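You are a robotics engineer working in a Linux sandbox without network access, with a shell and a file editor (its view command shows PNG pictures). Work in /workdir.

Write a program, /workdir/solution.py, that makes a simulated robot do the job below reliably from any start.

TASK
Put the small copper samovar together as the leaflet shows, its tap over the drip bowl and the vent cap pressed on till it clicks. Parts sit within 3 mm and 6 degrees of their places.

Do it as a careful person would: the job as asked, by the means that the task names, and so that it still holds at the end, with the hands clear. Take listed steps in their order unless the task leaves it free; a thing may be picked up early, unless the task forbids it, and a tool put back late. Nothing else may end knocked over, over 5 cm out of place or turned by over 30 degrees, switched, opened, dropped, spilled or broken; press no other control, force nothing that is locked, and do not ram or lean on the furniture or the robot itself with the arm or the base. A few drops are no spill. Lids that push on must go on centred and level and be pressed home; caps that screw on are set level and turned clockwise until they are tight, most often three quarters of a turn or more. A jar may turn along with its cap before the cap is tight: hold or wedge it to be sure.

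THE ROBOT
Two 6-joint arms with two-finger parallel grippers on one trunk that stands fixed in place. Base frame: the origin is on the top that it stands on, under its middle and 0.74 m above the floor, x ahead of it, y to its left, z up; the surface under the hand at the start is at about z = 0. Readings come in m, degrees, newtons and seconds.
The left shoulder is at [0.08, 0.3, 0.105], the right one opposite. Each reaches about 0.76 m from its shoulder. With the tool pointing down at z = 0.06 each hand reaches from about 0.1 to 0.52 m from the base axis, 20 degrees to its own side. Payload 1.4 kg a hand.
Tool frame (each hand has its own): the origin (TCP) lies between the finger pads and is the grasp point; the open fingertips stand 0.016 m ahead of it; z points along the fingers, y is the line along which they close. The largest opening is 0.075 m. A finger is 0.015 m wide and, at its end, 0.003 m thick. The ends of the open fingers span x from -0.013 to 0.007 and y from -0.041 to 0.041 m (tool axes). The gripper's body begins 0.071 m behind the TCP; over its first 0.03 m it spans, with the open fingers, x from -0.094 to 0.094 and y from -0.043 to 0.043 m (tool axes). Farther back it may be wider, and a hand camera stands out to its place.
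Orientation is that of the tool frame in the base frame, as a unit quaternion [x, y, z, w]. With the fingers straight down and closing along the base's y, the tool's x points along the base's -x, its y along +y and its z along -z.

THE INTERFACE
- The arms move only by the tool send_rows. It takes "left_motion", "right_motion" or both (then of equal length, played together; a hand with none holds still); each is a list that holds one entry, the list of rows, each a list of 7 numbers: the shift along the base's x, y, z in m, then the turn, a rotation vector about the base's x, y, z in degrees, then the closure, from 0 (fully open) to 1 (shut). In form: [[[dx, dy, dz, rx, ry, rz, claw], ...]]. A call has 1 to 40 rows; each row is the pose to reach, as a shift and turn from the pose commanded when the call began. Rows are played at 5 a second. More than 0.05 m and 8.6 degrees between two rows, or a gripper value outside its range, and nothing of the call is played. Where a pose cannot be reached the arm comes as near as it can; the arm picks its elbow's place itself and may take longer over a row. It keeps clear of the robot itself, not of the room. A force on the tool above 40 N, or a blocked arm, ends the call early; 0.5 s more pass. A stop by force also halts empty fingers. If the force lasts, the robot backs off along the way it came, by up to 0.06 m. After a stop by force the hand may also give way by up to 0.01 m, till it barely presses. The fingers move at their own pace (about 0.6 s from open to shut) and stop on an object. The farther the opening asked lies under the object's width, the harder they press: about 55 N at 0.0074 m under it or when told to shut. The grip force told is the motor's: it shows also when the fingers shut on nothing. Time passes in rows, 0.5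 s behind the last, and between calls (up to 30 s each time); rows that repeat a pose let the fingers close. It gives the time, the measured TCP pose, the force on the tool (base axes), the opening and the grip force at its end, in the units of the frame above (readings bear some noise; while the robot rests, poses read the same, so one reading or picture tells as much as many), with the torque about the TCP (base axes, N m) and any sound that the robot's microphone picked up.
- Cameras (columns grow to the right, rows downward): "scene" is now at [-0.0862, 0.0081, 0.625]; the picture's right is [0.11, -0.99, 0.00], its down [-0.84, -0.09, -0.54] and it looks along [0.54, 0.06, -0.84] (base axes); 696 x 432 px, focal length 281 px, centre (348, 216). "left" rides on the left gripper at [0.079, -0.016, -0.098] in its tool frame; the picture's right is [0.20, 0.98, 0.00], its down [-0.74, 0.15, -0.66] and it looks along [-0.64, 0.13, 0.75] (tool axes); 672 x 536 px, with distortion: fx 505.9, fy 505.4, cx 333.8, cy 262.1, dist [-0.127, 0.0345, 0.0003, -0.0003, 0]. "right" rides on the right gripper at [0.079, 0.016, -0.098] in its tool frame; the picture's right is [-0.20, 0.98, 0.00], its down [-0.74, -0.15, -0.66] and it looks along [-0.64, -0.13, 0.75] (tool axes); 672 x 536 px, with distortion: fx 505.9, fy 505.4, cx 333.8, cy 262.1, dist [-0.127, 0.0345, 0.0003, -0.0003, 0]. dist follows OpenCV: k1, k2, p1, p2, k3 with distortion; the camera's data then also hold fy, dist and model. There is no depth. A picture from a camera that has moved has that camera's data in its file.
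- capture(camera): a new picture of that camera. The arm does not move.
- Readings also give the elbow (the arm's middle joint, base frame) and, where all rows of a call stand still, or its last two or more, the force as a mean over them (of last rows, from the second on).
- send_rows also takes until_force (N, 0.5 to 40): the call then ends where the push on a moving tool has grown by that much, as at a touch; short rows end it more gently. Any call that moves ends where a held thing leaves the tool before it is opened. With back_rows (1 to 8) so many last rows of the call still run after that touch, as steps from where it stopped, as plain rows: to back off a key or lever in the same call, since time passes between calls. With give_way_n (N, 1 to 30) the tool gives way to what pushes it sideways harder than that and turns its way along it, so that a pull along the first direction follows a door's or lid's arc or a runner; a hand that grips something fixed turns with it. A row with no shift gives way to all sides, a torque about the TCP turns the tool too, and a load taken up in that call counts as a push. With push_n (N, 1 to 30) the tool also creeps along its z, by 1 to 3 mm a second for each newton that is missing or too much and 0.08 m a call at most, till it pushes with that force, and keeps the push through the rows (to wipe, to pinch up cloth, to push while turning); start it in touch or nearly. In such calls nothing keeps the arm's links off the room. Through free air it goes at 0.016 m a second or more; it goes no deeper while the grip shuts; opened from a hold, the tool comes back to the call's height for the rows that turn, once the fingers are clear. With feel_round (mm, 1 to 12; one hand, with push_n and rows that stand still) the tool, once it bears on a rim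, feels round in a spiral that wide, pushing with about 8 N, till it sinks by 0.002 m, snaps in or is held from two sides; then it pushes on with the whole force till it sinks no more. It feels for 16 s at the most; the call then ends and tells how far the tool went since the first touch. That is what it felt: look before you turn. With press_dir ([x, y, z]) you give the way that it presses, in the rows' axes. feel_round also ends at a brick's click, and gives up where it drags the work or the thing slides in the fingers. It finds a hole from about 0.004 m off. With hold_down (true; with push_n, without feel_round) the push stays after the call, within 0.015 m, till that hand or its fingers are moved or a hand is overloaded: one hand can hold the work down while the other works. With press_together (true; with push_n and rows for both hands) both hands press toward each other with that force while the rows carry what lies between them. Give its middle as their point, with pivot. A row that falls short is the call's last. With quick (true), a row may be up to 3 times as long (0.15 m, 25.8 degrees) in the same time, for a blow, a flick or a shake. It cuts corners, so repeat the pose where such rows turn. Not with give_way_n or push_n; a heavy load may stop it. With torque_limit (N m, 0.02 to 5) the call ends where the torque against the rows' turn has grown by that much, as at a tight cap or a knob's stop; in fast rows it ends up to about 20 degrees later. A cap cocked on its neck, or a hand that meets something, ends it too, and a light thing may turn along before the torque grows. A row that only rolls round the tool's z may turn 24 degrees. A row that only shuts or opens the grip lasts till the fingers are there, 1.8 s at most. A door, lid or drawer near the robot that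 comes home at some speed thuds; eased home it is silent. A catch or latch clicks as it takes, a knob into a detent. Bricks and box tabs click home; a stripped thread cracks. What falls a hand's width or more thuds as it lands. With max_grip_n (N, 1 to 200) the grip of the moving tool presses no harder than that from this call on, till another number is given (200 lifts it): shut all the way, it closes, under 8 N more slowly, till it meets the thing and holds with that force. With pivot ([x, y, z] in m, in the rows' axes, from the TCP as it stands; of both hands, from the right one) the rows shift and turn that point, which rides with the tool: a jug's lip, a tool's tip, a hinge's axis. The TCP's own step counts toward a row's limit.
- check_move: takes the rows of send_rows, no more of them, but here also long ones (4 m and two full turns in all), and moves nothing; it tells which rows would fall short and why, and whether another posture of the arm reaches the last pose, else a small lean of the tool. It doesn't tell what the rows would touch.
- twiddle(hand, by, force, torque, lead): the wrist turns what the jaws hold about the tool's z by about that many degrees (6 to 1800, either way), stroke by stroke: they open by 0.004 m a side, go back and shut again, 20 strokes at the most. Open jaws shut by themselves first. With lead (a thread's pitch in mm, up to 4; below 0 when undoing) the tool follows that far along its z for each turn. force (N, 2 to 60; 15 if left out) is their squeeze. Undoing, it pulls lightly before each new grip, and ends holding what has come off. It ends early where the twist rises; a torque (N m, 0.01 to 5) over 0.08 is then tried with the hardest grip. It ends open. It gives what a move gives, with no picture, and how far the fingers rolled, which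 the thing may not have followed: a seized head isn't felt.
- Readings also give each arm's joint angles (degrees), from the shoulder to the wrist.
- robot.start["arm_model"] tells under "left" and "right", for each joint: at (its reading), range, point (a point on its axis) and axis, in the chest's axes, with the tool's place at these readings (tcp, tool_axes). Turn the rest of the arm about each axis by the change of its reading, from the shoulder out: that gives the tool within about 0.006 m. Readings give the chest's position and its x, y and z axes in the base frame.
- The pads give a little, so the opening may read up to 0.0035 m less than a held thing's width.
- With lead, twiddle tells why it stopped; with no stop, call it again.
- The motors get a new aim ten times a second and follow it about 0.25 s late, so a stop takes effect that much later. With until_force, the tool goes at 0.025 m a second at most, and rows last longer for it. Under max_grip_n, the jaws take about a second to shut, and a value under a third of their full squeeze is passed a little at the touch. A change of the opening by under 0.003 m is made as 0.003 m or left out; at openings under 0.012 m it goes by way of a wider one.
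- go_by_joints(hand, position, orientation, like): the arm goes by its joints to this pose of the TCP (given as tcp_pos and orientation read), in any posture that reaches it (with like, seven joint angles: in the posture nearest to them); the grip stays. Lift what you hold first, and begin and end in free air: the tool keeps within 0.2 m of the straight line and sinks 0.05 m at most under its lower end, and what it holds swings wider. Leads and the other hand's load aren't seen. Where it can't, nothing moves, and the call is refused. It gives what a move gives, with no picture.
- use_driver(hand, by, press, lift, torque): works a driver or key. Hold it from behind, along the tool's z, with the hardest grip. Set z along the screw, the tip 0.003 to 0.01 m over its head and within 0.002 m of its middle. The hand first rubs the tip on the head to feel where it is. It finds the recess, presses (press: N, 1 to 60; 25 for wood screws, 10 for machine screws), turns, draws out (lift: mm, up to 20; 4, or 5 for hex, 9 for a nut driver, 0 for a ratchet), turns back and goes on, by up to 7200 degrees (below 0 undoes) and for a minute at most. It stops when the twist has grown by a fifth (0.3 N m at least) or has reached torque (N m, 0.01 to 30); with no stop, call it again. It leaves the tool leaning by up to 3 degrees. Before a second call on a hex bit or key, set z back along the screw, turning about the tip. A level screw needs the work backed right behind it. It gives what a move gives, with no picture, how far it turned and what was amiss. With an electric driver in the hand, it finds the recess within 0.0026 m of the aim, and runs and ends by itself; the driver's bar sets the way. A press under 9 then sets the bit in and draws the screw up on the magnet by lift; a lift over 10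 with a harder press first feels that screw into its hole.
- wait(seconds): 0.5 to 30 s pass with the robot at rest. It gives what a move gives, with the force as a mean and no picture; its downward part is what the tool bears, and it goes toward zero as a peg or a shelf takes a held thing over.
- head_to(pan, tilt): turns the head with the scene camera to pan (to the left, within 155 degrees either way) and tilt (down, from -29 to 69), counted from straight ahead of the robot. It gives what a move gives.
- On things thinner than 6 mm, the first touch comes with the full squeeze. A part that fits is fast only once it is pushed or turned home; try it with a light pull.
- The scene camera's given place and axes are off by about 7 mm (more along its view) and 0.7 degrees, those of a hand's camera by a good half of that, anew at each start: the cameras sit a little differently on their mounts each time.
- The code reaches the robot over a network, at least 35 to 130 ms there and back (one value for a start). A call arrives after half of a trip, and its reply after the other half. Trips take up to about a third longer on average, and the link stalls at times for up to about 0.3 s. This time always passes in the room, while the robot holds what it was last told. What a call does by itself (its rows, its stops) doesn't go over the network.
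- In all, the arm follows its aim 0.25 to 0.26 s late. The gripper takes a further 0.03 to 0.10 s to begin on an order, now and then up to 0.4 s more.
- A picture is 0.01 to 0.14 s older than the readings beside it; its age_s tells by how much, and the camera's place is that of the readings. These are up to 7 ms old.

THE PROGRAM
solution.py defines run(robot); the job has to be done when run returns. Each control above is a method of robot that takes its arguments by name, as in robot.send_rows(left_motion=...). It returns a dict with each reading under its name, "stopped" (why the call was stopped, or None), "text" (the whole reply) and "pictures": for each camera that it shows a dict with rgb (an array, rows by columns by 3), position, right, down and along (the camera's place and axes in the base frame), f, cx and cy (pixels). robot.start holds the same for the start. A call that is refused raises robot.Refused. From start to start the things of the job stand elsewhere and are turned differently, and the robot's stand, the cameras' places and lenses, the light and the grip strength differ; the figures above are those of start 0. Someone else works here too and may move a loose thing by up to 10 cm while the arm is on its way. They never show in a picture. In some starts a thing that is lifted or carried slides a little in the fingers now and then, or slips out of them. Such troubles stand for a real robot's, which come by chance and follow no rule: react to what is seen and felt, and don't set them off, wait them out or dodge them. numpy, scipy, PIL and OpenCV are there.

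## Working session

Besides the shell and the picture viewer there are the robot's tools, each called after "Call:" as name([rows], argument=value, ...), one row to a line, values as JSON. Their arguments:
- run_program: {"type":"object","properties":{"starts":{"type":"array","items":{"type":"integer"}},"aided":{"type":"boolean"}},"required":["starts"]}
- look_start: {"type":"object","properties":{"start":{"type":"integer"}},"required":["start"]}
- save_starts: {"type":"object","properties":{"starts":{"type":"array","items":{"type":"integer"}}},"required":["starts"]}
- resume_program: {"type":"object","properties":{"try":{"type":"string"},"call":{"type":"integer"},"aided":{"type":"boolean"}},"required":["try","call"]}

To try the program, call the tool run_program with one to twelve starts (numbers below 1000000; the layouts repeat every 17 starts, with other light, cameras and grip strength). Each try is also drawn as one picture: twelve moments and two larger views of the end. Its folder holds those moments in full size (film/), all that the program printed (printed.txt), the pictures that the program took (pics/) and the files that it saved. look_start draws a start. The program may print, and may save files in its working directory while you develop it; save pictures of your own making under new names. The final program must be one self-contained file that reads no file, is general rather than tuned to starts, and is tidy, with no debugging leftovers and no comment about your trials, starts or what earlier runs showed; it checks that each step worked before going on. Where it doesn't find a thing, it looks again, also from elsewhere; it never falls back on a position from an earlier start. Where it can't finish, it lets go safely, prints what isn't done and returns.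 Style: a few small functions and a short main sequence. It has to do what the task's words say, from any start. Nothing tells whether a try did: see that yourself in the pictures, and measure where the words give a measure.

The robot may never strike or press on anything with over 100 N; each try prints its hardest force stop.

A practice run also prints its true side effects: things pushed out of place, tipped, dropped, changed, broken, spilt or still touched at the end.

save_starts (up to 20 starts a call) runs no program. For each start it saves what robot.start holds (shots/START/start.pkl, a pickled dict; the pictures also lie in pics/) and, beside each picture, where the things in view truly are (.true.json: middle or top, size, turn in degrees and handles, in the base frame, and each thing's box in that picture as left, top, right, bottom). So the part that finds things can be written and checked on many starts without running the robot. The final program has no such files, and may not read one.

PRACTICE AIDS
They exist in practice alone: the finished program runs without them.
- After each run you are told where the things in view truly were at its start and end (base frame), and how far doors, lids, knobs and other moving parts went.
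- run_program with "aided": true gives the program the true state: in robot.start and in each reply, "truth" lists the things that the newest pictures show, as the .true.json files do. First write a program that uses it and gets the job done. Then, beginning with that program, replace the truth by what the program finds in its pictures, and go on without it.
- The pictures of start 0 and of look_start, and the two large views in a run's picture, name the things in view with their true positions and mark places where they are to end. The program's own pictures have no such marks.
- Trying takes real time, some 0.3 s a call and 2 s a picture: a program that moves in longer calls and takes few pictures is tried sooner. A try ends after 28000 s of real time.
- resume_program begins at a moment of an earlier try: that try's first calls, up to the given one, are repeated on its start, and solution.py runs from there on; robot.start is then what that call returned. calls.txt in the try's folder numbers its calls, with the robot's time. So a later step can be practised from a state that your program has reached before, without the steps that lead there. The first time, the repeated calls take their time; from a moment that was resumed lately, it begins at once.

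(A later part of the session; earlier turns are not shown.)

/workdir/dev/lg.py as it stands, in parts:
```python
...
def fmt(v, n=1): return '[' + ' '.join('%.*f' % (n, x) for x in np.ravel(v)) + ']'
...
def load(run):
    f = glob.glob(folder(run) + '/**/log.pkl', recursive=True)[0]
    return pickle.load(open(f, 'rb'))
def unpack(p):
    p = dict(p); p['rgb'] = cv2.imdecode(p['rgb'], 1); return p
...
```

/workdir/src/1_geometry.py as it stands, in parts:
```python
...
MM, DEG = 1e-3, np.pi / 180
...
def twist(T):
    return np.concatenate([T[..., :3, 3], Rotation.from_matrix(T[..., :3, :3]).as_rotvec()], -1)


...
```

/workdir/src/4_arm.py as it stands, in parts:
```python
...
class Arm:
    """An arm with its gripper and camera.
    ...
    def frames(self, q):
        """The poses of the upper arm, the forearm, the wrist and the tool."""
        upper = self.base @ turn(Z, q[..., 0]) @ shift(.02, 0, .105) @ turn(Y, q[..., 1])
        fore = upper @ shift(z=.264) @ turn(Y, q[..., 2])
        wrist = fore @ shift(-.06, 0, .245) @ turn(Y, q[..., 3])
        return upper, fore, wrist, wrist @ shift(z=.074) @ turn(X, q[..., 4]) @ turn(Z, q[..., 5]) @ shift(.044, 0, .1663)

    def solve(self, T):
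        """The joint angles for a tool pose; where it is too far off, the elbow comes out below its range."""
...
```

View /tmp/m.png

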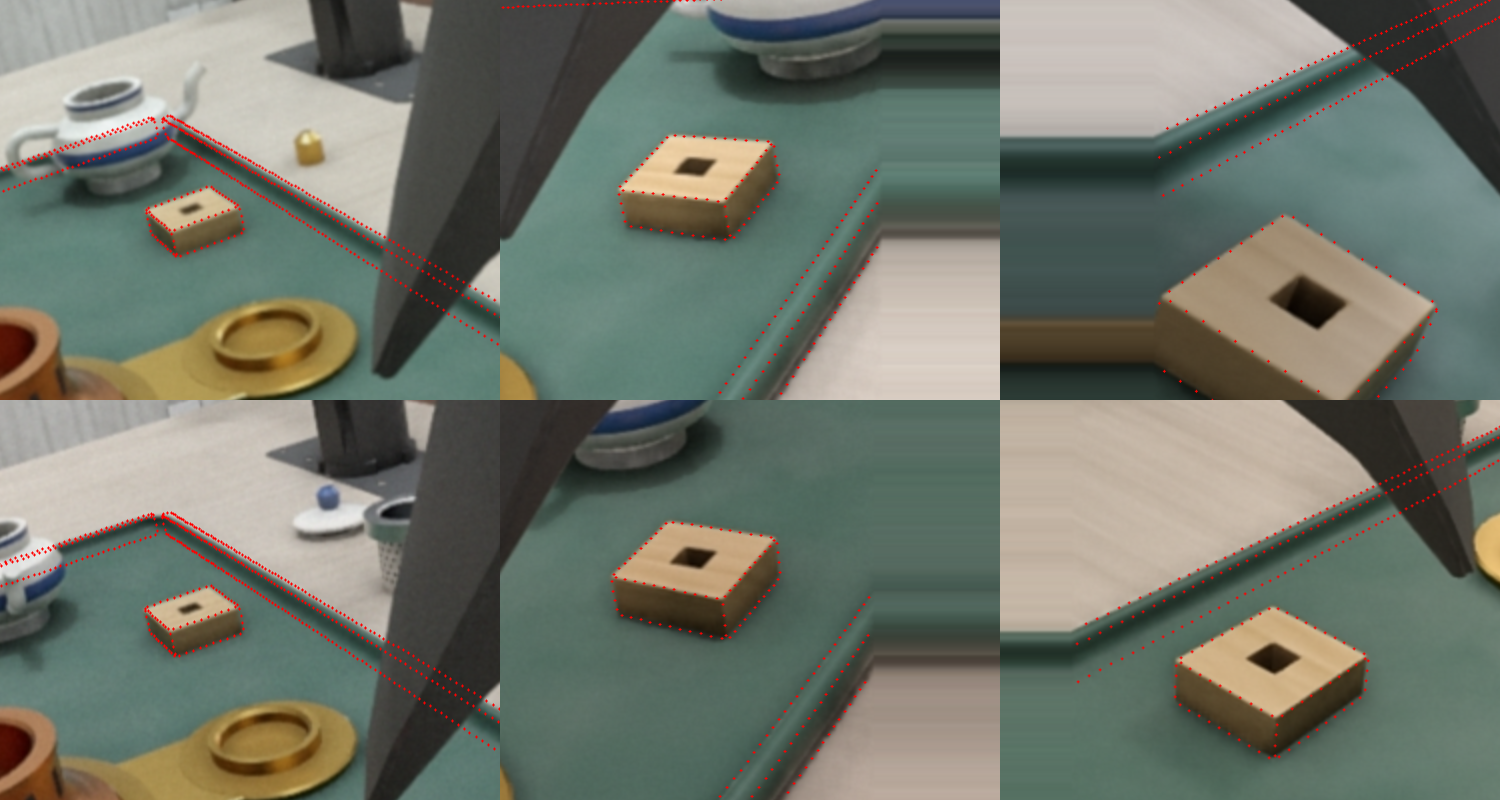

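```bash
cd /workdir/dev; python3 - <<'EOF'
from lg import *
for run in ('012_start8','012_start4','012_start1','012_start7','010_start6','009_start6','011_start6'):
    try: L=load(run)
    except: continue
    for i,e in enumerate(L):
        if e[0]=='call' and 'out of reach' in (e[4].get('text') or ''):
            print(run,e[1],[l for l in e[4]['text'].split('\n') if 'reach' in l], e[4]['stopped']); print(np.round(np.array(list(e[3].values())[0][0]),4)[-3:], e[4]['left_joint angles'], e[4]['right_joint angles'])
EOF
python3 lg.py 012_start8 play 90 103 | cut -c1-190; python3 lg.py 012_start4 play 216 232 | cut -c1-190;  python3 lg.py 012_start1 play 258 276 | cut -c1-190
```

```text
012_start8 98 ["left hand out of reach, approached as far as the arm can: row 1 (row 1: the arm can't take that pose from this posture; short by 0.0 m and 3.0 degrees)"] None
[[ 0.      0.      0.     -0.      0.     -0.      0.1147]
 [ 0.      0.      0.     -0.      0.     -0.      0.1147]
 [ 0.      0.      0.     -0.      0.     -0.      0.1147]] [52.7, 12.7, 0.0, 111.8, 30.0, 92.0, 4.6] [-79.8, 7.0, 0.0, 71.3, 75.0, 90.3, 0.6]
90  play l tool [285.7 17.5 50.7] lag [-0.4 1.9 0.5] [0.5 0.2 0.5] F [0.5 -0.4 1.5] open 53.2 load [288.8 14.7 29.7] tilt 0.3
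92  play l tool [285.7 14.4 45.9] lag [-0.9 3.0 0.7] [0.4 0.0 -0.2] F [-1.8 3.9 0.6] open 53.2 load [288.9 11.5 25.0] tilt 0.3
93  play l tool [285.9 13.2 41.4] lag [-1.1 2.6 1.3] [0.5 0.2 -0.2] F [-0.3 0.3 2.5] open 53.2 load [289.0 10.3 20.5] tilt 0.2
93 >lower drip bowl
94  play l tool [285.3 13.9 34.4] lag [-1.9 3.2 1.3] [0.6 0.2 -0.2] F [1.6 -0.6 7.6] open 53.2 load [288.4 11.1 13.5] tilt 0.1
95  play l tool [287.8 11.1 32.6] lag [-0.0 0.7 4.2] [0.1 -0.3 -0.1] F [0.5 0.7 10.2] open 51.6 load [291.1 8.1 11.7] tilt 0.8
96  play l tool [290.2 8.7 30.0] lag [3.3 -3.2 4.9] [-0.7 -1.1 -0.2] F [-0.4 0.9 11.7] open 51.6 load [293.7 5.4 9.2] tilt 1.9
97  play l tool [291.1 7.4 28.4] lag [6.7 -7.6 6.6] [-1.9 -2.0 -0.1] F [2.1 -3.6 10.1] open 51.6 load [294.9 3.6 7.8] tilt 3.4
97 >retreat left
98  play l tool [292.2 6.9 29.7] lag [0.0 0.0 0.0] [-0.0 0.0 0.0] F [0.9 -0.4 -0.2] open 66.4 load [296.2 3.2 9.1] tilt 3.7
98 >retreat left
99  play l tool [292.2 6.9 29.7] lag [0.0 0.0 0.0] [-0.0 0.0 0.0] F [0.5 -0.3 -0.5] open 66.4 load [296.2 3.2 9.1] tilt 3.7
100  play l tool [267.1 34.0 80.1] lag [-7.5 8.2 -9.4] [-0.1 -0.0 -0.3] F [0.4 0.2 -3.4] open 66.4 
102  play l tool [111.1 642.8 232.0] lag [-8.7 5.6 -8.0] [0.4 -0.1 0.4] F [-1.0 -5.3 -6.1] open 66.4 
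103 >pick drip bowl
216  play l tool [443.7 7.2 150.2] lag [4.5 -3.1 7.6] [-1.0 -2.0 -0.4] F [-1.9 1.8 7.8] open 14.4 load [450.7 6.9 131.0] tilt 1.9
217  play l tool [445.5 7.1 149.3] lag [9.7 -5.3 11.0] [-1.9 -3.7 -0.1] F [3.3 -3.8 11.6] open 14.4 load [452.7 6.8 130.2] tilt 2.5
218  play l tool [443.8 7.3 148.7] lag [13.4 -7.2 14.7] [-2.6 -4.8 0.2] F [-1.8 2.3 10.5] open 14.4 load [450.8 7.0 129.5] tilt 1.9
219  play l tool [444.0 7.4 147.6] lag [17.2 -9.2 17.8] [-3.2 -5.7 0.5] F [0.6 -1.5 15.3] open 14.4 load [451.0 7.1 128.4] tilt 1.7
220  play l tool [444.4 7.4 146.6] lag [21.5 -11.1 21.0] [-3.5 -6.8 0.9] F [-3.5 3.4 14.5] open 14.4 load [451.4 7.3 127.5] tilt 1.7
221  play l tool [442.7 8.0 144.2] lag [24.0 -12.3 22.8] [-4.1 -7.9 1.2] F [0.1 -1.3 19.5] open 14.4 load [449.7 7.8 125.0] tilt 1.8
222  play l tool [443.5 8.6 143.3] lag [27.3 -13.1 26.0] [-4.2 -8.7 1.4] F [-2.7 2.4 21.1] open 14.4 load [450.4 8.5 124.1] tilt 1.4
223  play l tool [442.8 8.3 140.5] lag [29.9 -14.1 27.3] [-4.4 -9.4 1.5] F [-0.4 -0.5 24.2] open 14.4 load [449.6 8.2 121.3] tilt 1.3
224  play l tool [442.5 8.5 138.1] lag [32.3 -14.9 29.1] [-4.7 -10.3 1.6] F [0.6 -0.3 27.3] open 14.4 load [449.5 8.3 118.9] tilt 1.5
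225  play l tool [442.5 8.2 137.5] lag [34.7 -16.0 32.7] [-5.0 -11.1 1.4] F [-3.6 4.1 26.9] open 14.4 load [449.5 8.0 118.3] tilt 1.4
226  play l tool [442.9 7.6 136.2] lag [37.4 -17.6 35.5] [-5.3 -12.1 1.0] F [-5.1 5.4 30.2] open 14.4 load [449.8 7.4 117.0] tilt 1.6
227 SOUND ['heard: snap']
227  play l tool [444.6 8.1 134.3] lag [41.9 -18.9 37.8] [-5.6 -13.2 0.9] F [-4.0 4.9 30.1] open 14.4 load [451.6 7.8 115.1] tilt 1.7
228 STOPPED stopped in row 2 (left hand): the force on the tool passed its limit at 41 N (the readings are from after the stop); the commanded pose is now the measured one
228  play l tool [447.6 6.8 146.2] lag [0.0 0.0 0.0] [0.0 0.0 0.0] F [-3.9 3.9 12.7] open 14.4 load [455.2 6.2 127.3] tilt 3.8
228 >retreat left
229  play l tool [450.7 7.4 143.8] lag [3.0 0.5 -2.4] [0.7 -0.8 0.4] F [-6.4 5.7 6.4] open 25.7 load [458.5 7.1 125.0] tilt 4.4
230  play l tool [408.3 7.2 184.7] lag [-2.1 -0.3 -15.2] [1.2 1.6 -0.6] F [0.9 0.6 -2.6] open 25.7 
232  play l tool [117.3 641.6 222.0] lag [-4.6 1.7 -11.7] [-1.3 1.6 0.5] F [1.0 0.1 -2.0] open 25.7 
258  play l tool [438.4 13.8 166.1] lag [-3.5 1.0 -3.3] [0.7 1.2 -0.4] F [7.4 -7.1 4.0] open 14.1 load [446.1 14.0 146.2] tilt 0.4
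259  play l tool [439.6 11.4 165.4] lag [-2.2 0.0 -1.0] [0.3 0.8 -0.6] F [5.1 -4.0 3.6] open 14.1 load [447.4 11.4 145.4] tilt 0.2
260  play l tool [438.4 12.9 161.1] lag [-1.9 0.4 -2.8] [0.5 1.0 -0.6] F [7.8 -7.3 3.4] open 14.1 load [446.1 13.1 141.1] tilt 0.2
261  play l tool [438.5 12.7 161.1] lag [-1.6 0.6 -2.8] [0.5 0.9 -0.6] F [7.0 -7.4 4.3] open 14.1 load [446.3 12.9 141.1] tilt 0.2
261 >lower vent cap
262  play l tool [437.6 12.2 155.9] lag [-2.4 0.4 -1.0] [0.3 0.8 -0.6] F [4.4 -3.5 4.0] open 14.1 load [445.4 12.3 136.0] tilt 0.2
263  play l tool [437.9 12.5 153.7] lag [-2.4 0.4 1.8] [0.0 0.3 -0.6] F [4.4 -4.7 8.6] open 14.1 load [445.9 12.4 133.9] tilt 0.7
264  play l tool [441.4 11.1 152.9] lag [1.1 -0.9 4.9] [-0.2 -0.8 -0.3] F [3.5 -4.5 9.3] open 14.1 load [449.7 11.0 133.2] tilt 1.8
265  play l tool [442.1 11.5 152.3] lag [5.3 -1.9 8.2] [-0.6 -1.8 -0.0] F [-3.2 1.2 5.0] open 14.1 load [450.4 11.4 132.6] tilt 1.8
266  play l tool [441.4 11.0 150.9] lag [8.8 -3.3 10.7] [-1.2 -3.0 0.2] F [-5.0 4.0 5.5] open 14.1 load [449.8 10.8 131.2] tilt 2.0
267  play l tool [441.2 10.3 150.4] lag [12.1 -5.5 14.2] [-1.8 -4.4 0.4] F [1.9 -1.6 15.0] open 14.4 load [449.7 10.1 130.8] tilt 2.3
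268  play l tool [441.1 10.1 149.4] lag [15.3 -7.8 17.1] [-2.3 -5.6 0.5] F [-2.8 3.3 12.1] open 14.1 load [449.5 9.9 129.7] tilt 2.0
269 SOUND ['heard: snap']
269  play l tool [441.2 12.2 148.3] lag [18.6 -8.0 19.9] [-2.4 -6.4 0.8] F [-4.1 3.7 13.5] open 14.1 load [449.4 12.2 128.5] tilt 1.4
270  play l tool [441.0 12.3 146.5] lag [21.7 -8.2 22.1] [-2.6 -7.2 1.2] F [-0.7 0.1 19.3] open 14.4 load [449.2 12.3 126.7] tilt 1.5
271  play l tool [440.4 12.8 144.6] lag [24.2 -7.9 24.1] [-2.5 -7.9 1.5] F [-2.6 2.5 21.3] open 14.4 load [448.6 12.8 124.8] tilt 1.4
272  play l tool [439.6 12.2 141.4] lag [25.9 -8.2 24.9] [-2.4 -8.5 1.6] F [-1.8 2.4 22.9] open 14.4 load [447.8 12.2 121.6] tilt 1.3
273  play l tool [439.4 12.3 139.7] lag [27.4 -8.3 27.2] [-2.3 -9.1 1.7] F [-0.8 0.3 25.6] open 14.4 load [447.6 12.3 119.9] tilt 1.2
274  play l tool [439.6 12.4 138.8] lag [29.1 -8.4 30.2] [-2.2 -9.8 1.7] F [-0.5 -0.4 30.1] open 14.4 load [447.8 12.4 119.0] tilt 1.4
275  play l tool [441.5 13.1 137.5] lag [32.7 -7.8 32.8] [-2.5 -10.9 1.6] F [-0.3 -0.5 36.2] open 14.7 load [449.8 12.9 117.7] tilt 1.8
275  play l tool [441.5 13.1 137.5] lag [32.7 -7.8 32.8] [-2.5 -10.9 1.6] F [-0.3 -0.5 36.2] open 14.7 load [449.8 12.9 117.7] tilt 1.8
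```

```bash
cd /workdir/dev; cat > stiff.py <<'EOF'
from lg import *
class R: pass
for run in ('012_start4','012_start1','010_start6','012_start7'):
    L=load(run); r=R(); st=dict(L[0][4]); st['pictures']={c:unpack(p) for c,p in st['pictures'].items()}; r.start=st
    arms={n:Arm(r,n) for n in('left','right')}; D=[];T=[]; last=None
    for e in L:
        if e[0]=='call': last=e[4]
        elif e[2]=='play' and not last['stopped']:
            n=e[3]; a=arms[n['arm']]; q=a.solve(n['reading']); dq=q-a.solve(n['aim'])
            Tq=a.frames(q)[3]; J=twist(inv(Tq)@a.frames(q+1e-6*np.eye(6))[3]).T/1e-6; J=block_diag(Tq[:3,:3],Tq[:3,:3])@J
            tau=J.T@np.r_[last[n['arm']+'_contact_force'],last[n['arm']+'_torque']]
            if last[n['arm']+'_contact_force'][2]>8 or len(D)<80: D.append(dq); T.append(tau)
        if e[0]=='call' and (e[4].get('stopped') or 'out of reach' in e[4]['text']): break
    D=np.array(D);T=np.array(T)
    K=(D*T).sum(0)/(D*D).sum(0); print(run,len(D),'K',fmt(K),'res',fmt((T-K*D).std(0),2),'tau sd',fmt(T.std(0),2),'dq sd',fmt(D.std(0)/DEG,2))
EOF
python3 stiff.py
```

```text
012_start4 93 K [3.4 257.7 191.4 4.3 10.0 6.5] res [0.33 1.81 1.90 1.12 0.12 0.10] tau sd [0.33 3.52 2.73 1.14 0.22 0.11] dq sd [0.15 0.60 0.50 2.49 1.07 0.50]
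012_start1 98 K [4.2 320.2 195.4 7.9 9.7 8.3] res [0.33 2.07 2.15 1.06 0.15 0.11] tau sd [0.33 3.62 2.93 1.09 0.27 0.14] dq sd [0.22 0.53 0.60 1.77 1.32 0.53]
010_start6 82 K [20.3 84.2 174.2 -21.3 2.0 5.3] res [0.29 1.34 1.42 0.97 0.12 0.10] tau sd [0.29 1.38 1.78 1.07 0.13 0.11] dq sd [0.13 0.26 0.35 0.79 0.54 0.54]
012_start7 89 K [1.7 88.0 92.5 -21.9 9.3 8.3] res [0.46 1.56 1.68 1.11 0.14 0.14] tau sd [0.46 1.66 1.97 1.18 0.19 0.17] dq sd [0.31 0.38 0.52 1.02 0.76 0.53]
```

```bash
cd /workdir/dev; cat > stiff.py <<'EOF'
from lg import *
class R: pass
for run,c0,c1 in (('012_start4',212,227),('012_start1',262,275)):
    L=load(run); r=R(); st=dict(L[0][4]); st['pictures']={c:unpack(p) for c,p in st['pictures'].items()}; r.start=st
    arms={n:Arm(r,n) for n in('left','right')}; D=[];T=[]; last=None
    for e in L:
        if e[0]=='call': last=e[4]
        elif e[2]=='play' and c0<=e[1]<=c1:
            n=e[3]; a=arms[n['arm']]; q=a.solve(n['reading']); dq=q-a.solve(n['aim'])
            Tq=a.frames(q)[3]; J=twist(inv(Tq)@a.frames(q+1e-6*np.eye(6))[3]).T/1e-6; J=block_diag(Tq[:3,:3],Tq[:3,:3])@J
            tau=J.T@np.r_[last[n['arm']+'_contact_force'],last[n['arm']+'_torque']]
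            D.append(dq); T.append(tau); print(e[1],fmt(dq/DEG,2),fmt(tau,2),fmt(last[n['arm']+'_torque'],2))
    D=np.array(D);T=np.array(T); D-=D.mean(0);T-=T.mean(0)
    K=(D*T).sum(0)/(D*D).sum(0); print(run,len(D),'K',fmt(K),'q',fmt(q/DEG))
EOF
python3 stiff.py
```

```text
212 [0.01 0.05 0.45 0.23 0.55 0.60] [0.33 0.43 -0.04 -0.29 -0.05 0.06] [0.03 0.10 -0.08]
213 [0.02 -0.17 0.35 0.21 0.36 0.47] [-0.30 -2.43 -3.27 -2.18 0.03 -0.20] [0.02 0.13 -0.06]
214 [-0.07 -0.28 0.08 0.27 0.33 0.44] [-0.24 -3.29 -3.48 -1.84 -0.05 -0.11] [0.06 0.15 -0.08]
215 [-0.04 -0.47 -0.01 -0.52 0.03 0.50] [-0.22 -3.44 -3.51 -1.79 -0.09 -0.10] [0.05 0.10 -0.08]
216 [-0.09 -0.75 0.18 -1.74 -0.37 0.53] [0.10 -3.71 -2.06 0.01 -0.21 0.08] [0.01 0.07 -0.02]
217 [-0.05 -1.28 0.82 -3.71 -0.92 0.53] [-0.53 -4.97 -4.54 -1.96 -0.10 -0.11] [0.11 0.12 -0.06]
218 [-0.01 -1.51 0.66 -4.58 -1.17 0.34] [0.34 -4.99 -2.91 -0.17 -0.46 0.11] [0.08 -0.01 0.00]
219 [0.02 -1.44 0.08 -5.10 -1.52 0.13] [-0.44 -6.91 -5.14 -1.46 -0.22 -0.04] [0.07 0.11 -0.05]
220 [-0.01 -1.20 -0.77 -5.43 -2.13 -0.09] [0.23 -6.96 -3.87 -0.04 -0.46 0.13] [0.00 0.05 -0.02]
221 [-0.06 -1.74 -0.07 -6.70 -2.54 -0.27] [-0.46 -8.75 -6.35 -1.58 -0.33 -0.06] [0.14 0.20 0.01]
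222 [-0.02 -1.63 -0.85 -6.75 -2.99 -0.29] [0.15 -9.76 -6.07 -0.67 -0.65 0.09] [0.15 0.14 0.04]
223 [-0.03 -1.63 -1.03 -7.19 -3.39 -0.30] [-0.32 -10.94 -7.67 -1.68 -0.57 0.02] [0.21 0.18 -0.01]
224 [-0.03 -1.97 -0.72 -8.03 -3.68 -0.26] [0.05 -12.32 -8.82 -2.07 -0.72 0.01] [0.19 0.23 -0.02]
225 [-0.04 -2.20 -1.02 -8.40 -3.94 0.01] [0.47 -12.47 -7.64 -0.72 -0.79 0.14] [0.07 0.25 -0.01]
226 [-0.10 -2.49 -1.04 -9.18 -4.19 0.49] [0.49 -13.93 -8.22 -0.40 -0.86 0.26] [0.16 0.38 -0.04]
227 [-0.02 -2.62 -1.16 -10.10 -4.59 0.79] [0.60 -13.91 -8.47 -0.72 -0.98 0.29] [0.20 0.28 -0.08]
012_start4 16 K [-35.9 297.2 170.9 -2.3 10.0 1.5] q [-41.6 30.4 64.3 57.4 -19.9 -40.5]
262 [-0.00 0.20 -0.31 0.74 0.52 0.47] [-0.13 -1.39 -2.05 -1.44 -0.03 -0.08] [0.06 0.11 -0.06]
263 [-0.05 -0.30 -0.02 0.44 0.36 0.43] [-0.57 -3.45 -3.66 -1.94 0.03 -0.16] [0.02 0.13 -0.05]
264 [-0.09 -0.31 -0.39 -0.17 -0.22 0.33] [-0.75 -3.86 -3.80 -1.84 0.04 -0.16] [0.03 0.11 -0.04]
265 [0.02 -0.23 -0.98 -0.67 -0.57 0.34] [-0.45 -2.51 -1.09 0.33 -0.07 0.05] [0.01 -0.10 0.01]
266 [0.01 -0.59 -0.64 -1.87 -1.03 0.29] [0.06 -2.87 -0.67 1.03 -0.32 0.24] [0.06 -0.13 -0.03]
267 [-0.12 -1.13 -0.17 -3.26 -1.61 0.17] [-0.08 -6.69 -5.19 -1.62 -0.39 -0.07] [0.00 0.04 -0.02]
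268 [-0.24 -1.36 -0.21 -4.20 -2.08 0.09] [0.40 -5.82 -3.18 0.03 -0.53 0.16] [-0.05 -0.10 -0.05]
269 [-0.13 -1.25 -0.94 -4.22 -2.45 -0.01] [0.26 -6.47 -3.35 0.27 -0.51 0.12] [-0.05 -0.07 0.02]
270 [-0.09 -1.24 -1.28 -4.51 -3.03 -0.24] [-0.15 -8.73 -5.91 -1.11 -0.53 0.01] [0.04 0.05 0.01]
271 [-0.05 -1.31 -1.55 -4.68 -3.57 -0.29] [0.32 -9.75 -5.98 -0.53 -0.80 0.05] [0.07 0.03 0.11]
272 [-0.11 -1.39 -1.51 -5.02 -4.08 -0.37] [0.49 -10.44 -6.61 -0.80 -0.93 0.07] [0.09 0.00 0.09]
273 [-0.19 -1.47 -1.81 -5.04 -4.56 -0.33] [-0.02 -11.56 -7.86 -1.46 -0.80 -0.03] [0.07 0.03 0.09]
274 [-0.26 -1.60 -2.19 -5.01 -5.13 -0.28] [-0.15 -13.54 -9.38 -1.89 -0.87 -0.10] [0.08 0.08 0.14]
275 [-0.08 -2.20 -1.57 -6.20 -5.44 0.22] [-0.10 -16.22 -11.35 -2.33 -0.99 -0.14] [0.10 0.22 0.18]
275 [-0.08 -2.20 -1.57 -6.20 -5.44 0.22] [-0.10 -16.22 -11.35 -2.33 -0.99 -0.14] [0.10 0.22 0.18]
012_start1 15 K [-70.3 369.6 203.2 4.0 10.0 -5.8] q [-40.6 30.8 64.2 59.9 -20.4 -38.3]
```

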